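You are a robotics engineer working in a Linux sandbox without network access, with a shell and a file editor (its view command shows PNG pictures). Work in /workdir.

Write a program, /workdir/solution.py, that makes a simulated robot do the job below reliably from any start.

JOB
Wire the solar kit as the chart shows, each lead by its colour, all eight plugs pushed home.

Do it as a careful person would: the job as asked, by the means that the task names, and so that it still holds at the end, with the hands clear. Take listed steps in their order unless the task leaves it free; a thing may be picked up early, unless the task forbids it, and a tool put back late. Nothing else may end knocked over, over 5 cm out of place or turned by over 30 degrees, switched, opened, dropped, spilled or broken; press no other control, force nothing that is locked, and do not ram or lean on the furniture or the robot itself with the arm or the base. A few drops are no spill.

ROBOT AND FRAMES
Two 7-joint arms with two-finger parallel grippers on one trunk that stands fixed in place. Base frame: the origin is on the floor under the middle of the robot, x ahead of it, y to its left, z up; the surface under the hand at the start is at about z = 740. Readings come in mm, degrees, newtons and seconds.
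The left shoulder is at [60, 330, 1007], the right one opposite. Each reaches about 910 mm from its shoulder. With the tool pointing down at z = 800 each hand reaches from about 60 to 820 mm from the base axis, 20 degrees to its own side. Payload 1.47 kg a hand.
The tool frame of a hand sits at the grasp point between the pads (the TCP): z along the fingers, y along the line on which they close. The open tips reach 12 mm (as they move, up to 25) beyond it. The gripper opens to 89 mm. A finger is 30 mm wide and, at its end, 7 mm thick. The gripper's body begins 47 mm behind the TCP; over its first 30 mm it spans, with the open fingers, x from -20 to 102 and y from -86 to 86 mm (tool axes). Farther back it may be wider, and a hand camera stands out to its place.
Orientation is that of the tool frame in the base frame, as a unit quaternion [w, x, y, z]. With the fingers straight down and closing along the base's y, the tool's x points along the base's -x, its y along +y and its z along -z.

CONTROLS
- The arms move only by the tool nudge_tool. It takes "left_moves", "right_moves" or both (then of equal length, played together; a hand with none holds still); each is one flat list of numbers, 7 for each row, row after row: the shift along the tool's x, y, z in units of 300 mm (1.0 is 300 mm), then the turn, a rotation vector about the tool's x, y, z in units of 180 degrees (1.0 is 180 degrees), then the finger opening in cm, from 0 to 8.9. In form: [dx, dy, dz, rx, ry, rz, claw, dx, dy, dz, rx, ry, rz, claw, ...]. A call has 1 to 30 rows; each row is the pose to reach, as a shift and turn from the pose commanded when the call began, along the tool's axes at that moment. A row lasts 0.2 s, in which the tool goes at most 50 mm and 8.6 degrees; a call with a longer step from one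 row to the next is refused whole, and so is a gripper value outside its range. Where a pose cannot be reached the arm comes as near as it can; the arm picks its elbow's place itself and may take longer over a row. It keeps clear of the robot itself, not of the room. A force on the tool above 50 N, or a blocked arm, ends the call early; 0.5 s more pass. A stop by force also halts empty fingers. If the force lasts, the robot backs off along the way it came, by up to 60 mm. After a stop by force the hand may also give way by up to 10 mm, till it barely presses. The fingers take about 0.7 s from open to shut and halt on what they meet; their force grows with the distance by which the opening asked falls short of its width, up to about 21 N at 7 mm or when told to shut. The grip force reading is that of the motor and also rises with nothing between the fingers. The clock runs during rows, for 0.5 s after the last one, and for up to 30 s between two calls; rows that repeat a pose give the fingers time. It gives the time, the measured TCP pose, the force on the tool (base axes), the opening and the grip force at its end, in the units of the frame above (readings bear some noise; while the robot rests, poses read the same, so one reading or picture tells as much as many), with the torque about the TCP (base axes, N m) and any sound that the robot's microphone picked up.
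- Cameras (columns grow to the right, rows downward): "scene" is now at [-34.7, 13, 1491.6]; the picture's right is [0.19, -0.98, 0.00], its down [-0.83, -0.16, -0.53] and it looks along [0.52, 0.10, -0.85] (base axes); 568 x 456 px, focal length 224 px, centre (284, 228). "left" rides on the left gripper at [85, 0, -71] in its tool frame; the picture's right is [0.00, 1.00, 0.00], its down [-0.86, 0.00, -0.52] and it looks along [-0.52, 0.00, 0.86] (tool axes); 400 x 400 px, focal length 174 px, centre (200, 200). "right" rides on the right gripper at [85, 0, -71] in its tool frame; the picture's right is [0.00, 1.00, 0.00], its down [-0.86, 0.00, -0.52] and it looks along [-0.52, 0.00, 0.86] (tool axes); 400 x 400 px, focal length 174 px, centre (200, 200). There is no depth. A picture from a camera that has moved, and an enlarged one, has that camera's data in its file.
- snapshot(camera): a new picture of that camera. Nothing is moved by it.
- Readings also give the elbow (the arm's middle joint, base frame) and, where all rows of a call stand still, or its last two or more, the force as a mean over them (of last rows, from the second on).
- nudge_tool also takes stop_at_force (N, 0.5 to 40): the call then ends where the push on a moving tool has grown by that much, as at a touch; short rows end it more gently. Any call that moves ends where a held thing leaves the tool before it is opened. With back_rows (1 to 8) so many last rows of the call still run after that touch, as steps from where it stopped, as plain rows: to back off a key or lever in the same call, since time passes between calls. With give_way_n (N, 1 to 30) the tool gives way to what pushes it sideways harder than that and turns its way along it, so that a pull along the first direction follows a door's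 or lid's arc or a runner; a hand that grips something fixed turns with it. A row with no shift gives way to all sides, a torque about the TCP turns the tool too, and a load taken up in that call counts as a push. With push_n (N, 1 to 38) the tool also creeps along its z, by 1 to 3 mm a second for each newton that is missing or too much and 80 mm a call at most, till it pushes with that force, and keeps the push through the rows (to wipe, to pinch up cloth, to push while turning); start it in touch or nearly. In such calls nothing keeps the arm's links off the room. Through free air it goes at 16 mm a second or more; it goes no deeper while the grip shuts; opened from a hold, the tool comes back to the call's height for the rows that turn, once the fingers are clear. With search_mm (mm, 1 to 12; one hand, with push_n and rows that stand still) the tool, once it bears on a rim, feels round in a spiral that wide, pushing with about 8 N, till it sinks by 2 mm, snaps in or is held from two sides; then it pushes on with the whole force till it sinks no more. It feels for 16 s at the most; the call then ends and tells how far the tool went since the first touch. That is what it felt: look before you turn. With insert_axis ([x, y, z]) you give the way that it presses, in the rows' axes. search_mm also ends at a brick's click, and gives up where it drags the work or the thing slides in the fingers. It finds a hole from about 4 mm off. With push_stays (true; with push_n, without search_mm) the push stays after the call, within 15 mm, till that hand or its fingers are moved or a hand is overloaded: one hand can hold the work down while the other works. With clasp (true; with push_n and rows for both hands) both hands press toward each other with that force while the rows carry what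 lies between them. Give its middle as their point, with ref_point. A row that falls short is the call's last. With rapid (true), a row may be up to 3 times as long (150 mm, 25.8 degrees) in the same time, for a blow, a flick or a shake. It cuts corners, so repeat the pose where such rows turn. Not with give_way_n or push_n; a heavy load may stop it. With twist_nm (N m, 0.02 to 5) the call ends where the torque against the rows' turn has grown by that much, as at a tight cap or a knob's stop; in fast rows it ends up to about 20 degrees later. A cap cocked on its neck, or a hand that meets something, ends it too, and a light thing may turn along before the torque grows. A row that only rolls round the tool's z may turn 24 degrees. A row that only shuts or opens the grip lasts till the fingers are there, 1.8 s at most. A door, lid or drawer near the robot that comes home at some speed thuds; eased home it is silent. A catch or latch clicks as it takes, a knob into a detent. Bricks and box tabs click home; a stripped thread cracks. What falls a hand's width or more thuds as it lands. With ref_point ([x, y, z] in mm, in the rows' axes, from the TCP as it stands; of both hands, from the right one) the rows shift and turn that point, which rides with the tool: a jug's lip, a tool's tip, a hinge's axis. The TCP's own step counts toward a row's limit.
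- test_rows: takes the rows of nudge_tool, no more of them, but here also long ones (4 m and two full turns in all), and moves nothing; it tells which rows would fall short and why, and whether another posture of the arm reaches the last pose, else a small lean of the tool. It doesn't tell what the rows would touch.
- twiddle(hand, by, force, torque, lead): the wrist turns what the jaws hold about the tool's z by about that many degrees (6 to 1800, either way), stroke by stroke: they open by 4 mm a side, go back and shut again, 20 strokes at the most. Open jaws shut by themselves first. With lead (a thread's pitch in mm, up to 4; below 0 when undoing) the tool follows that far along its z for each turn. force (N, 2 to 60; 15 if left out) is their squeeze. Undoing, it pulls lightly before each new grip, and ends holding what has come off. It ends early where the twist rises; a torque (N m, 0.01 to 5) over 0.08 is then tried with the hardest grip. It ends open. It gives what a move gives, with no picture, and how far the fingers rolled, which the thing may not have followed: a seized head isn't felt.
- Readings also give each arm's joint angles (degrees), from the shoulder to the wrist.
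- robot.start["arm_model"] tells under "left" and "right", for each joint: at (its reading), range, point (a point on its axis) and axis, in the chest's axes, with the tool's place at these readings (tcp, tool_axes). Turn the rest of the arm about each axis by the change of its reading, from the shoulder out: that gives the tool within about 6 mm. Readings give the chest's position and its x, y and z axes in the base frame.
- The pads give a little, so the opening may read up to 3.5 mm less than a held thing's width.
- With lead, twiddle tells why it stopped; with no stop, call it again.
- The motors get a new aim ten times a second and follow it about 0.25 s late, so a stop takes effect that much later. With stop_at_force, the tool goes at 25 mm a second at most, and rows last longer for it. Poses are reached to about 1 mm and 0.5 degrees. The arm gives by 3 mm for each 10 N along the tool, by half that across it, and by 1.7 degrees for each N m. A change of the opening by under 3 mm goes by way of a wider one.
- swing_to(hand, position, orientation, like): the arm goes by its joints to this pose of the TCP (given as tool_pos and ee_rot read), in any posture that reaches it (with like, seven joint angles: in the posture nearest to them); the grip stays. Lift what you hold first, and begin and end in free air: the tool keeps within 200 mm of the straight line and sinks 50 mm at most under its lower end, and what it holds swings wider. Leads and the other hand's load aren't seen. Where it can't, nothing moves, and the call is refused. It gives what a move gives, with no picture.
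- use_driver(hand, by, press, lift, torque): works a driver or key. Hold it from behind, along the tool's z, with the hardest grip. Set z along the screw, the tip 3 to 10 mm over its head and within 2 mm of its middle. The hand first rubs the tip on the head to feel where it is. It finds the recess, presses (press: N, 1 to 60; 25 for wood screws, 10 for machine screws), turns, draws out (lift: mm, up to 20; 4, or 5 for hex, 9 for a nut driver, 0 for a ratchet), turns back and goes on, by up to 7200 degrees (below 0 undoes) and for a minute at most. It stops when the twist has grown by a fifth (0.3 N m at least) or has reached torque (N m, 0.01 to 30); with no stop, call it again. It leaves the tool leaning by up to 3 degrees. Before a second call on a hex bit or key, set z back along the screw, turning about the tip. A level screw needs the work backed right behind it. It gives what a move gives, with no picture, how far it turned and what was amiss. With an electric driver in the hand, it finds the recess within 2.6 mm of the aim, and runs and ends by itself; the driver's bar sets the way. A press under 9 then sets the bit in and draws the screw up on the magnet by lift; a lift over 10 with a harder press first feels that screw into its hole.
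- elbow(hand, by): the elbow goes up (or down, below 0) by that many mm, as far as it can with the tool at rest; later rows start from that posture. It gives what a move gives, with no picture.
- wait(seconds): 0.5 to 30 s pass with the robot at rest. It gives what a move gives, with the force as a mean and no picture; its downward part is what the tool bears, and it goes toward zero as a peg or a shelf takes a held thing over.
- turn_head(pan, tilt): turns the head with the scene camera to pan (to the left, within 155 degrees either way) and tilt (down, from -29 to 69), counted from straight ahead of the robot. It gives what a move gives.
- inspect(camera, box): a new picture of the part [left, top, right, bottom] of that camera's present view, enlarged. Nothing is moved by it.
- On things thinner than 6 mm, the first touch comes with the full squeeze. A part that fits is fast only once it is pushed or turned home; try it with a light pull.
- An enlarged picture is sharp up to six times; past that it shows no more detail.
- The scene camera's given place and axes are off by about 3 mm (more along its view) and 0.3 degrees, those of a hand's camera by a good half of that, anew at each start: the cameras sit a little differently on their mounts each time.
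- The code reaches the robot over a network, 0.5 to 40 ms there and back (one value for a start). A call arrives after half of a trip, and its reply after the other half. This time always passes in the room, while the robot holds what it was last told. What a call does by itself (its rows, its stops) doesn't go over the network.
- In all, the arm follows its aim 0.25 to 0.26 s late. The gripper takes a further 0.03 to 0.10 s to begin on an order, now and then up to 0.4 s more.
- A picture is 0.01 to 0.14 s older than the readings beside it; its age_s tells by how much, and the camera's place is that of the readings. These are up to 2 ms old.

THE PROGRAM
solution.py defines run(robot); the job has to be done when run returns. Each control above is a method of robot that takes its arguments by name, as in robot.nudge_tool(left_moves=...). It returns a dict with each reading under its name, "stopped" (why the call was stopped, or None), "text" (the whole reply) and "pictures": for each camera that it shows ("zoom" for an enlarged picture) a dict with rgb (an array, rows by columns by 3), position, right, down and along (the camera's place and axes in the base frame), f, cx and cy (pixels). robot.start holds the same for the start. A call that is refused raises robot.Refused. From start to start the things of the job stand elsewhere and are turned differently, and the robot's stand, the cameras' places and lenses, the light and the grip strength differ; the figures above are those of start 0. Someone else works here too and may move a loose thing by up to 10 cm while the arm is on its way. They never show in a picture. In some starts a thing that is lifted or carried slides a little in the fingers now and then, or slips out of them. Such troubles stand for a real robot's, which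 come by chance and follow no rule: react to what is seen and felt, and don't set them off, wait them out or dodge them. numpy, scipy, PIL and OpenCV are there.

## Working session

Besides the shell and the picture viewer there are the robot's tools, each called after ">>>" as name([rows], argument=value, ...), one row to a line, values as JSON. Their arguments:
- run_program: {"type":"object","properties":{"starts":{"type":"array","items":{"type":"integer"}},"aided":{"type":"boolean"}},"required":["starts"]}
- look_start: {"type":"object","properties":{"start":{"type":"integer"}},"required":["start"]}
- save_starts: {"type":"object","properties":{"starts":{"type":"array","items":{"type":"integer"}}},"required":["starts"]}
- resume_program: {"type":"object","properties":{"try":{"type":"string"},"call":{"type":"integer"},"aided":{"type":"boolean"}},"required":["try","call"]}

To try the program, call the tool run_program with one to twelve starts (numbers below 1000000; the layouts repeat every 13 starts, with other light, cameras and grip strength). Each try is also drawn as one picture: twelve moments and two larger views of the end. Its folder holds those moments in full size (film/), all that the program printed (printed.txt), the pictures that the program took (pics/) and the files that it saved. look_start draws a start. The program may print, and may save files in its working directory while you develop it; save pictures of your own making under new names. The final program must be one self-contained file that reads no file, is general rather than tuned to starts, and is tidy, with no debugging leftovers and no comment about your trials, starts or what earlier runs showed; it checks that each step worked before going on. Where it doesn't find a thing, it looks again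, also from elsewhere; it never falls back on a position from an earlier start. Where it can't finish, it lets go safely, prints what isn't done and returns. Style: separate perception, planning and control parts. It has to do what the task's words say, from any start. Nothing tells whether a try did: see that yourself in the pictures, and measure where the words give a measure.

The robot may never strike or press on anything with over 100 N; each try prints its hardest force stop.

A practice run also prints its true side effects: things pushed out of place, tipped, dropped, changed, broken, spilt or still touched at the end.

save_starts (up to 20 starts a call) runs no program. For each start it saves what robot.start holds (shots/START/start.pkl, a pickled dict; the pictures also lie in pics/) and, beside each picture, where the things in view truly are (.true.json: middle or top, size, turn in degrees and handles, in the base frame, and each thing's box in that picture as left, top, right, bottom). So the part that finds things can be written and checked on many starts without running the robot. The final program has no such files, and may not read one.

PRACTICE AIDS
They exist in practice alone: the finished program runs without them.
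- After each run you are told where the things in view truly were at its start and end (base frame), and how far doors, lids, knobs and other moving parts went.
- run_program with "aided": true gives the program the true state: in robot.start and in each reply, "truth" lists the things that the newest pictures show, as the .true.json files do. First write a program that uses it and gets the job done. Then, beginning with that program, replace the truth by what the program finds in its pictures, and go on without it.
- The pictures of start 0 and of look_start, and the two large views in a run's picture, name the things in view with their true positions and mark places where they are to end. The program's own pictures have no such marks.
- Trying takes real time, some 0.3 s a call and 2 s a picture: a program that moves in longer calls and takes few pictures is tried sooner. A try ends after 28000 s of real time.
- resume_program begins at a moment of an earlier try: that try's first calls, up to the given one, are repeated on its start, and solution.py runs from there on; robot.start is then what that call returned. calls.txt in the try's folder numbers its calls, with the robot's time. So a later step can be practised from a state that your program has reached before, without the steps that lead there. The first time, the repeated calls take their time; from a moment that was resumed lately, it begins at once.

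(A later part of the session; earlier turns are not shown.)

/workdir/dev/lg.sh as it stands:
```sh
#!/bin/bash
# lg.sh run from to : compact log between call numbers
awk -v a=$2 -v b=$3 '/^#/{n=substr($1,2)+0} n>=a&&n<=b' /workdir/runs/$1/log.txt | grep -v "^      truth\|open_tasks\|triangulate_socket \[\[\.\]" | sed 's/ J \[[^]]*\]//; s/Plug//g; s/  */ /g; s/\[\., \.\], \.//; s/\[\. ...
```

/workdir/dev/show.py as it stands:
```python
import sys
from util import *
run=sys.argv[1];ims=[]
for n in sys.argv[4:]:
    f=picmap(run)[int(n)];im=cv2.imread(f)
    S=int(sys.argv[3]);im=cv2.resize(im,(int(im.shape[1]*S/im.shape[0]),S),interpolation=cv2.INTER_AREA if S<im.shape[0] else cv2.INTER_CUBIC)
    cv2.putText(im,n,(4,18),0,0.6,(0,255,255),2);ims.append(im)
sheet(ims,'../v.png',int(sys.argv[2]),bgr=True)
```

View /workdir/v.png

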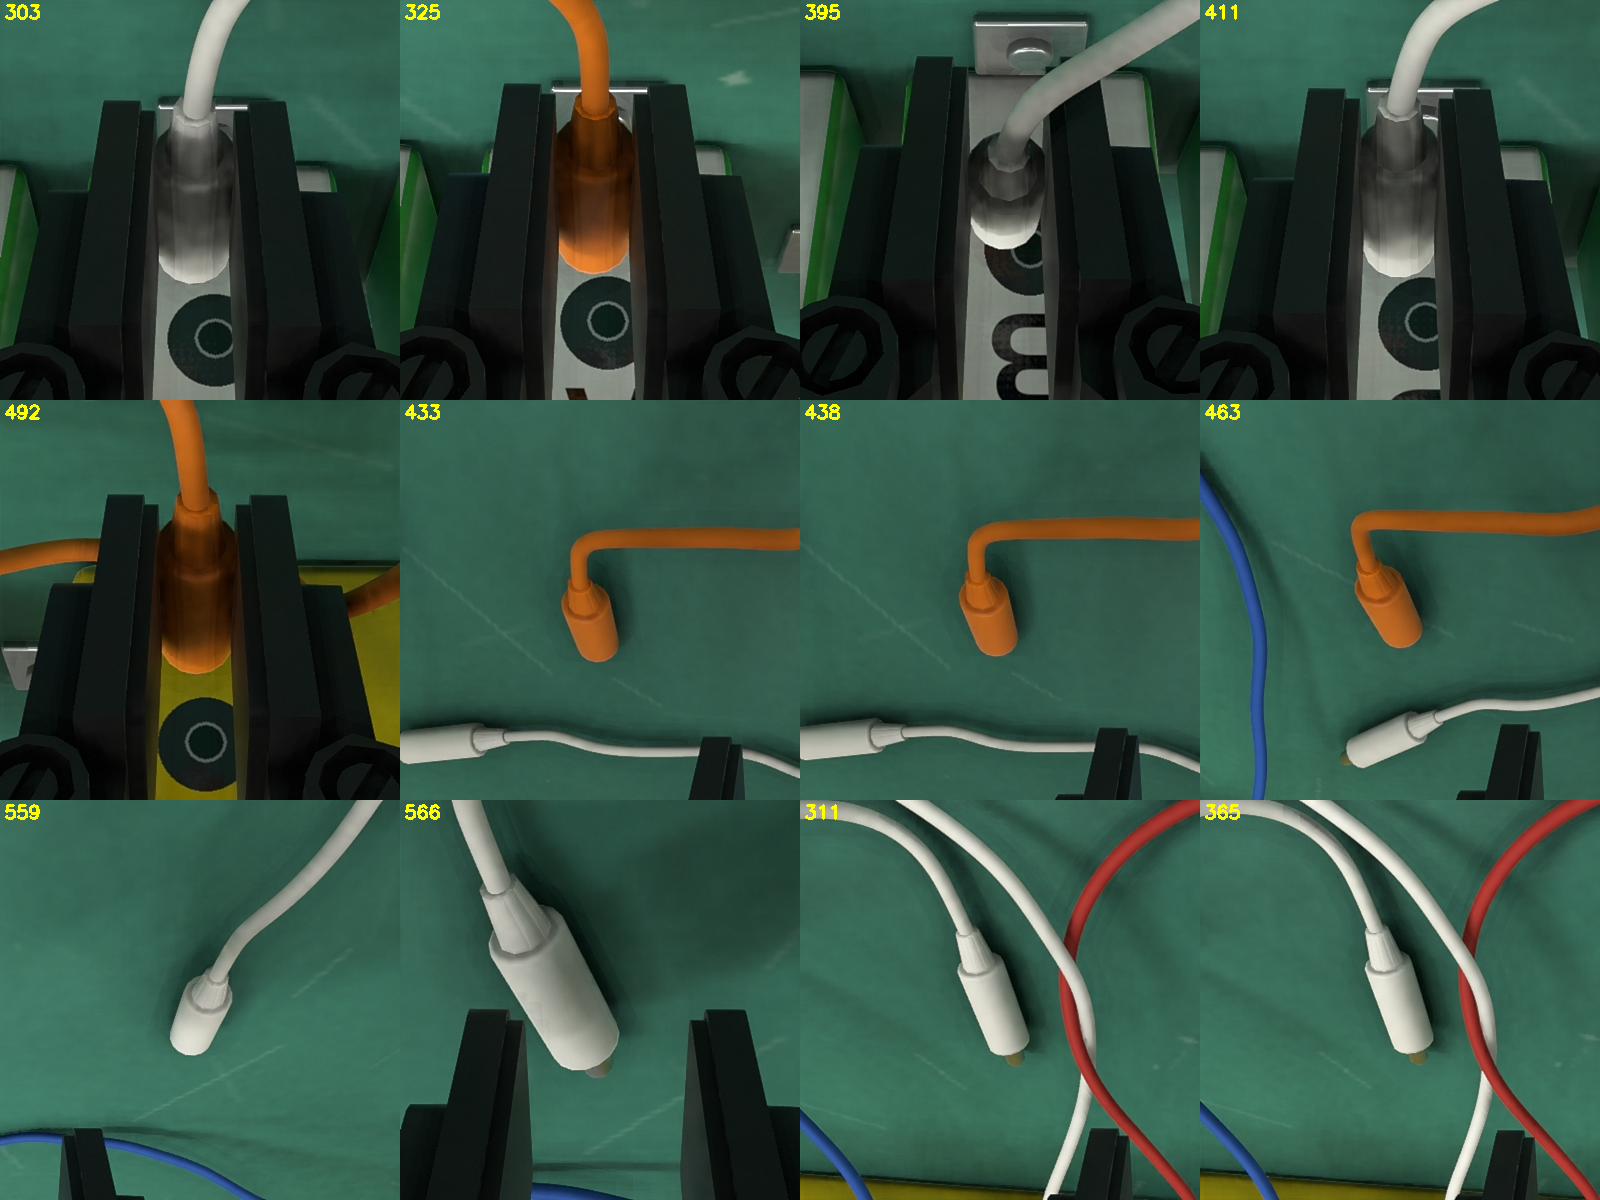

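```bash
cd /workdir/dev; cat > cmp.py <<'E'
import re,sys,numpy as np
np.set_printoptions(precision=1,suppress=True,linewidth=200)
for run in sys.argv[1:]:
    L=open(f'../runs/{run}/log.txt').read().split('\n');print(run)
    for i,l in enumerate(L):
        g=re.match(r'  = fit_plug \[Plug\((\w+) \[(.*?)\] yaw (\S+) pitch (\S+)\), \[(.*?)\], \.\] -> \[Plug\(\w+ \[(.*?)\] yaw (\S+) pitch (\S+)\), \[(.*)\]\]',l)
        if not g or 'truth' not in L[i-1]: continue
        e=np.array(g[2].split(),float);m=np.array(g[6].split(),float)
        T=[(np.array(eval(t[1])),float(t[2]),t[3]) for t in re.findall(r'(\w) (\[.*?\]) y(\S+) t(\w+)',L[i-1]) if t[0]==g[1][0]]
        if not T: continue
        t=min(T,key=lambda t:np.linalg.norm(t[0]-m))
        kind='two' if g[5]=='., .' else ('held' if e[2]>770 else 'one')
        if kind!='one': print(L[i-2].split()[0],L[i-2].split()[2][0],g[1][0],kind,'exp-true',e-t[0],'fit-true',m-t[0],'pitch',g[4],g[8],'true',90-int(t[2]),'yaw err %.0f'%(float(g[7])-t[1]),g[9])
E
python cmp.py 009_start14 009_start17 | grep -v "^#6[12]\|^#4[0-3][0-9] . . held.*xx"; ./lg.sh 009_start17 191 203; python show.py 009_start17 4 400 195 200 258 275
```

```text
009_start14
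#17 l w two exp-true [-1.2  0.6  0. ] fit-true [-0.1  0.8 -1.5] pitch 0.0 -0.6 true 0 yaw err 0 0.933, 1.000, 0.850
#24 l w held exp-true [-0.9  0.4 -1.9] fit-true [-1.1  1.5 -1.4] pitch 0.4 -0.4 true -2 yaw err 0 1.000, 0.312, 0.700
#53 l b two exp-true [-1.5  0.8  0. ] fit-true [ 0.4  1.7 -2.1] pitch 0.0 -0.0 true 0 yaw err -0 1.000, 1.000, 1.000
#58 l b held exp-true [-0.2  0.4 -2.3] fit-true [-0.6  1.4 -2.2] pitch 0.2 -0.1 true 0 yaw err -0 1.000, 0.375, 0.900
#85 l r two exp-true [-2.9  1.2  0. ] fit-true [-1.1  1.9 -1.8] pitch 0.0 -0.2 true 0 yaw err -0 1.000, 1.000, 0.950
#92 l r held exp-true [ 0.3  0.9 -2.3] fit-true [ 0.   1.1 -2.2] pitch 0.3 0.3 true 0 yaw err -0 1.000, 0.375, 0.900
#122 r b two exp-true [-2.5 -1.   0. ] fit-true [-3.4 -1.4  0.9] pitch 0.0 -0.9 true 0 yaw err 0 1.000, 1.000, 1.000
#128 r b held exp-true [-2.8  0.   1.4] fit-true [-2.8 -0.3  1.4] pitch -0.1 -0.0 true -1 yaw err -0 1.000, 0.500, 0.850
#157 l r two exp-true [-2.1  1.7  0. ] fit-true [ 0.3  2.  -2.6] pitch 0.0 0.4 true 0 yaw err 0 1.000, 1.000, 1.000
#162 l r held exp-true [ 0.8 -0.1 -2.3] fit-true [-0.1  1.5 -2. ] pitch 0.3 0.5 true -1 yaw err 2 0.867, 0.312, 0.950
#190 r o two exp-true [-2.6 -0.9  0. ] fit-true [-3.5 -0.6  0.9] pitch 0.0 -0.3 true 0 yaw err -0 1.000, 1.000, 0.950
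#197 r o held exp-true [-4.4  0.4  1.3] fit-true [-11.5  -0.7   5.8] pitch -0.0 -5.2 true 0 yaw err 2 0.533, 0.375, 0.750
#207 r o two exp-true [-1.5  0.   0. ] fit-true [-2.5 -0.4  0.6] pitch 0.0 -0.8 true 0 yaw err 0 0.267, 1.000, 0.950
#214 r o two exp-true [-1.4  0.2  0. ] fit-true [-1.3  0.4 -0.2] pitch 0.0 0.9 true 0 yaw err -0 1.000, 1.000, 0.950
#221 r o held exp-true [-1.8  0.5 -0.2] fit-true [-2.  -0.7  0.5] pitch -0.1 -1.0 true 1 yaw err -1 1.000, 0.438, 0.950
#296 r w two exp-true [-1.7 -0.1  0. ] fit-true [-0.8 -0.4 -0.8] pitch 0.0 1.7 true 0 yaw err 0 1.000, 1.000, 0.800
#303 r w held exp-true [-1.6  0.3 -0.8] fit-true [-5.8 -0.7  2.6] pitch -0.1 -3.9 true 2 yaw err 1 1.000, 0.312, 0.650
#318 r o two exp-true [0.5 0.8 0. ] fit-true [-0.4  1.8  1.2] pitch 0.0 -0.4 true 0 yaw err -180 1.000, 1.000, 1.000
#325 r o held exp-true [-2.2  0.6  1. ] fit-true [-4.2 -0.1  1.5] pitch 0.0 -1.4 true 0 yaw err -180 1.000, 0.188, 0.900
#336 r o two exp-true [-1.1  1.   0. ] fit-true [-2.7  1.3  1.2] pitch 0.0 -1.1 true 0 yaw err -180 1.000, 1.000, 1.000
#341 r o held exp-true [-2.5  0.1  1.2] fit-true [-4.3 -0.3  1.5] pitch 0.1 -0.2 true -1 yaw err -180 1.000, 0.312, 0.900
#389 r w two exp-true [-1.7  1.9 -4. ] fit-true [-3.1 -0.4  1.3] pitch 0.0 -19.5 true 19 yaw err 11 1.000, 1.000, 0.900
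#395 r w held exp-true [-3.4 -1.1  1.2] fit-true [-19.   -0.4   6.3] pitch -11.8 -13.8 true 8 yaw err 6 0.867, 0.438, 0.300
#405 r w two exp-true [-1.6  0.5  0. ] fit-true [-2.8  0.6  0.8] pitch 0.0 -0.2 true 0 yaw err -1 1.000, 1.000, 0.800
#411 r w held exp-true [-2.5 -0.1  1. ] fit-true [-7.5 -0.3  2.2] pitch 0.2 3.0 true -1 yaw err -3 0.667, 0.375, 0.400
#486 r o two exp-true [ 1.4 -0.1  0. ] fit-true [1.7 0.3 0.6] pitch 0.0 0.0 true 0 yaw err -178 1.000, 1.000, 0.650
#492 r o held exp-true [-1.5  0.1  0.9] fit-true [-4.  -0.4  1.4] pitch -0.0 -1.6 true 0 yaw err -179 1.000, 0.250, 1.000
#512 r o two exp-true [ 0.3 -1.3 -2. ] fit-true [-2.6 -1.3 -0.1] pitch 0.0 7.6 true -7 yaw err -155 1.000, 1.000, 0.850
#519 r o held exp-true [-2.8  0.2  0.6] fit-true [-3.  -0.4  0.9] pitch 4.4 3.7 true -4 yaw err -164 0.867, 0.188, 0.900
#542 r o held exp-true [-3.4  0.3  1. ] fit-true [-2.7  0.4  0.5] pitch 0.0 1.9 true -1 yaw err -174 1.000, 1.000, 1.000
#566 r w two exp-true [4.5 5.5 0. ] fit-true [4.2 4.5 2. ] pitch 0.0 -12.2 true 0 yaw err -14 0.333, 0.000, 0.100
#583 r w two exp-true [-2.1 -1.   0. ] fit-true [-2.5 -0.9  0.4] pitch 0.0 0.4 true 0 yaw err -1 1.000, 1.000, 0.800
#589 r w held exp-true [-3.3 -0.3  0.1] fit-true [-3.3 -0.5  0.7] pitch 0.2 -2.3 true 0 yaw err -1 0.933, 0.438, 0.450
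009_start17
#17 l w two exp-true [-3.7  2.8  0. ] fit-true [-1.2  1.6 -2.7] pitch 0.0 0.4 true 0 yaw err 0 1.000, 1.000, 0.850
#24 l w held exp-true [-1.   0.4 -2.8] fit-true [-1.   1.4 -2.9] pitch -0.2 -2.0 true 1 yaw err 1 1.000, 0.500, 0.550
#53 r w two exp-true [ 0.2 -3.7  0. ] fit-true [-2.5 -2.7  2.3] pitch 0.0 0.4 true 0 yaw err -0 1.000, 1.000, 0.800
#58 r w held exp-true [-2.9 -0.7  2. ] fit-true [-2.9 -2.5  1.1] pitch 0.1 3.9 true 0 yaw err 0 0.933, 0.562, 0.450
#88 r o two exp-true [ 0.  -3.6  0. ] fit-true [-2.6 -2.6  2.4] pitch 0.0 0.2 true 0 yaw err 0 1.000, 1.000, 0.850
#93 r o held exp-true [-3.7 -0.2  2.6] fit-true [-3.8 -2.6  2.6] pitch -0.0 -1.0 true 0 yaw err -0 1.000, 0.375, 0.750
#121 l r two exp-true [-3.3  1.3  0. ] fit-true [ 0.   1.5 -3.3] pitch 0.0 0.6 true 0 yaw err -0 1.000, 1.000, 1.000
#127 l r held exp-true [-1.1  0.6 -3.6] fit-true [-1.7  2.2 -3. ] pitch 0.2 -0.6 true 0 yaw err -0 1.000, 0.375, 0.950
#154 l r two exp-true [-3.3  0.7  0. ] fit-true [-0.4  0.7 -3. ] pitch 0.0 0.3 true 0 yaw err -0 1.000, 1.000, 1.000
#159 l r held exp-true [-1.4  0.4 -2.4] fit-true [-1.6  2.3 -2. ] pitch 0.4 -0.3 true 0 yaw err 1 0.467, 0.375, 1.000
#217 r o two exp-true [ 0.2 -1.8  0. ] fit-true [-2.4 -2.5  1.9] pitch 0.0 0.2 true 0 yaw err 0 0.600, 1.000, 1.000
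#223 r o held exp-true [-2.4 -0.1  1.5] fit-true [-2.6 -2.4  2. ] pitch 0.1 -1.5 true 1 yaw err -0 1.000, 0.250, 0.900
#251 l o two exp-true [-3.7 -1.2  0. ] fit-true [-2.6  0.9 -2.6] pitch 0.0 0.2 true 0 yaw err -0 1.000, 1.000, 1.000
#258 l o held exp-true [ 1.6  0.  -2.6] fit-true [-2.2  1.5 -2.2] pitch 0.2 -0.6 true 0 yaw err 0 1.000, 0.500, 1.000
#268 r o two exp-true [ 0.1 -2.1  0. ] fit-true [-1.8 -2.3  1.5] pitch 0.0 1.0 true 0 yaw err -1 1.000, 1.000, 1.000
#275 r o held exp-true [-2.1 -0.1  1.2] fit-true [-4.1 -2.7  2.3] pitch 0.0 -2.2 true 1 yaw err 1 1.000, 0.250, 0.900
#286 r o two exp-true [-0.3 -3.3  0. ] fit-true [-2.5 -2.5  2. ] pitch 0.0 0.5 true 0 yaw err -0 1.000, 1.000, 0.850
#293 r o held exp-true [-2.7 -0.3  1.7] fit-true [-2.9 -2.9  2.5] pitch 0.1 1.2 true -2 yaw err -2 1.000, 0.250, 0.900
#333 l b two exp-true [-4.1  1.   0. ] fit-true [-1.5  1.6 -2.9] pitch 0.0 0.1 true 0 yaw err -0 1.000, 1.000, 1.000
#339 l b held exp-true [ 0.5  0.5 -2.4] fit-true [-0.3  1.8 -2.8] pitch 0.0 -0.0 true 0 yaw err -1 1.000, 0.375, 0.950
#382 r b two exp-true [-1.1 -2.   0. ] fit-true [-3.  -1.3  1.8] pitch 0.0 -0.1 true 0 yaw err 0 1.000, 1.000, 1.000
#389 r b held exp-true [-1.1  0.7  1.4] fit-true [-1.2 -2.6  0.6] pitch 0.0 0.1 true 0 yaw err 1 1.000, 0.438, 0.900
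#414 l r held exp-true [-4.5  1.3 -3. ] fit-true [-0.7  1.3 -2.8] pitch 0.0 -0.6 true 1 yaw err 0 1.000, 1.000, 1.000
#416 l r held exp-true [-3.4  1.6 -2.8] fit-true [-0.4  1.2 -2.8] pitch 0.0 -0.3 true 0 yaw err 0 1.000, 1.000, 1.000
#418 l w held exp-true [-5.   1.5 -2.6] fit-true [-1.4  1.5 -2.5] pitch 0.0 -0.5 true 1 yaw err 0 1.000, 1.000, 0.850
#420 l b held exp-true [-4.4  1.6 -2.9] fit-true [-1.3  1.1 -2.6] pitch 0.0 -1.4 true 1 yaw err 0 1.000, 0.938, 1.000
#424 r o held exp-true [-5.9 -2.7  1.6] fit-true [-1.6 -2.8  1.4] pitch 0.0 1.0 true -1 yaw err -1 1.000, 1.000, 0.950
#426 r o held exp-true [-5.8 -2.8  1.9] fit-true [-2.2 -2.5  2. ] pitch 0.0 -0.2 true 0 yaw err -0 1.000, 1.000, 1.000
#428 r w held exp-true [-5.6 -2.8  2.2] fit-true [-2.2 -2.5  3.3] pitch 0.0 -4.0 true 1 yaw err -0 1.000, 1.000, 0.550
#430 r b held exp-true [-5.9 -2.9  1.6] fit-true [-2.8 -2.3  2.8] pitch 0.0 -4.2 true 3 yaw err 5 1.000, 1.000, 1.000
#191 nudge r t194.9 n9 [ 329.3 -402.1 1025.7] F [-0.3 1.1 0.3] w 22.6 0.1 
>> work [.]
#192 inspect scene
 filled PANEL SOLAR 1 B
 = can_grasp (orange [ 458.9 -120.6 746. ] yaw 7.5 pitch 0.0) True 0.405
 = can_grasp (blue [409.1 33.4 746. ] yaw 30.0 pitch 0.0) True 0.279
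 = can_grasp (orange [ 392.8 -154.5 746. ] yaw 52.5 pitch 0.0) True 0.000
#193 test right every row is in reach
>> plug_in [., right, Task((orange [ 392.8 -154.5 746. ] yaw 52.5 pitch 0.0) -> A)]
#194 nudge r t198.0 n10 [ 337.5 -133.9 836. ] F [ 0.1 -1. 0.3] w 22.6 0.0 
#195 inspect right
!! plug_in the orange plug isn't where it was
!! work the orange plug isn't where it was
#196 nudge r t200.1 n8 [ 327.8 -402.8 1019.2] F [-0.8 1.1 0.4] w 22.6 0.1 
>> work [.]
#197 inspect scene
 filled PANEL SOLAR 1 B
 = can_grasp (orange [ 458.9 -120.6 746. ] yaw 7.5 pitch 0.0) True 0.397
 = can_grasp (blue [409.1 33.4 746. ] yaw 30.0 pitch 0.0) True 0.276
 = can_grasp (blue [341.1 11.5 746. ] yaw -157.5 pitch 0.0) True 0.222
 = can_grasp (orange [ 392.8 -154.5 746. ] yaw 52.5 pitch 0.0) True 0.000
#198 test right every row is in reach
>> plug_in [., right, Task((orange [ 392.8 -154.5 746. ] yaw 52.5 pitch 0.0) -> A)]
#199 nudge r t203.1 n10 [ 336.5 -134.1 833.4] F [0.6 0.3 0.2] w 22.6 0.1 
#200 inspect right
!! plug_in the orange plug isn't where it was
!! work the orange plug isn't where it was
#201 nudge r t205.3 n8 [ 328. -399.3 1019.9] F [-0.2 -0.2 0.4] w 22.6 0.0 
>> work [.]
#202 inspect scene
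 filled PANEL SOLAR 1 B
 = can_grasp (orange [ 458.9 -120.6 746. ] yaw 7.5 pitch 0.0) True 0.402
 = can_grasp (blue [409.1 33.4 746. ] yaw 30.0 pitch 0.0) True 0.282
 = can_grasp (blue [341.1 11.5 746. ] yaw -157.5 pitch 0.0) True 0.226
 = free_spot [., Task((orange [ 458.9 -120.6 746. ] yaw 7.5 pitch 0.0) -> 3), .] -> (orange [ 405.7 -238.6 746. ] yaw -0.1 pitch 0.0)
#203 test right every row is in reach
>> tow [., right, Task((orange [ 458.9 -120.6 746. ] yaw 7.5 pitch 0.0) -> 3), Pose([ 370.5 -130.2 765.4]), 89.000]
```

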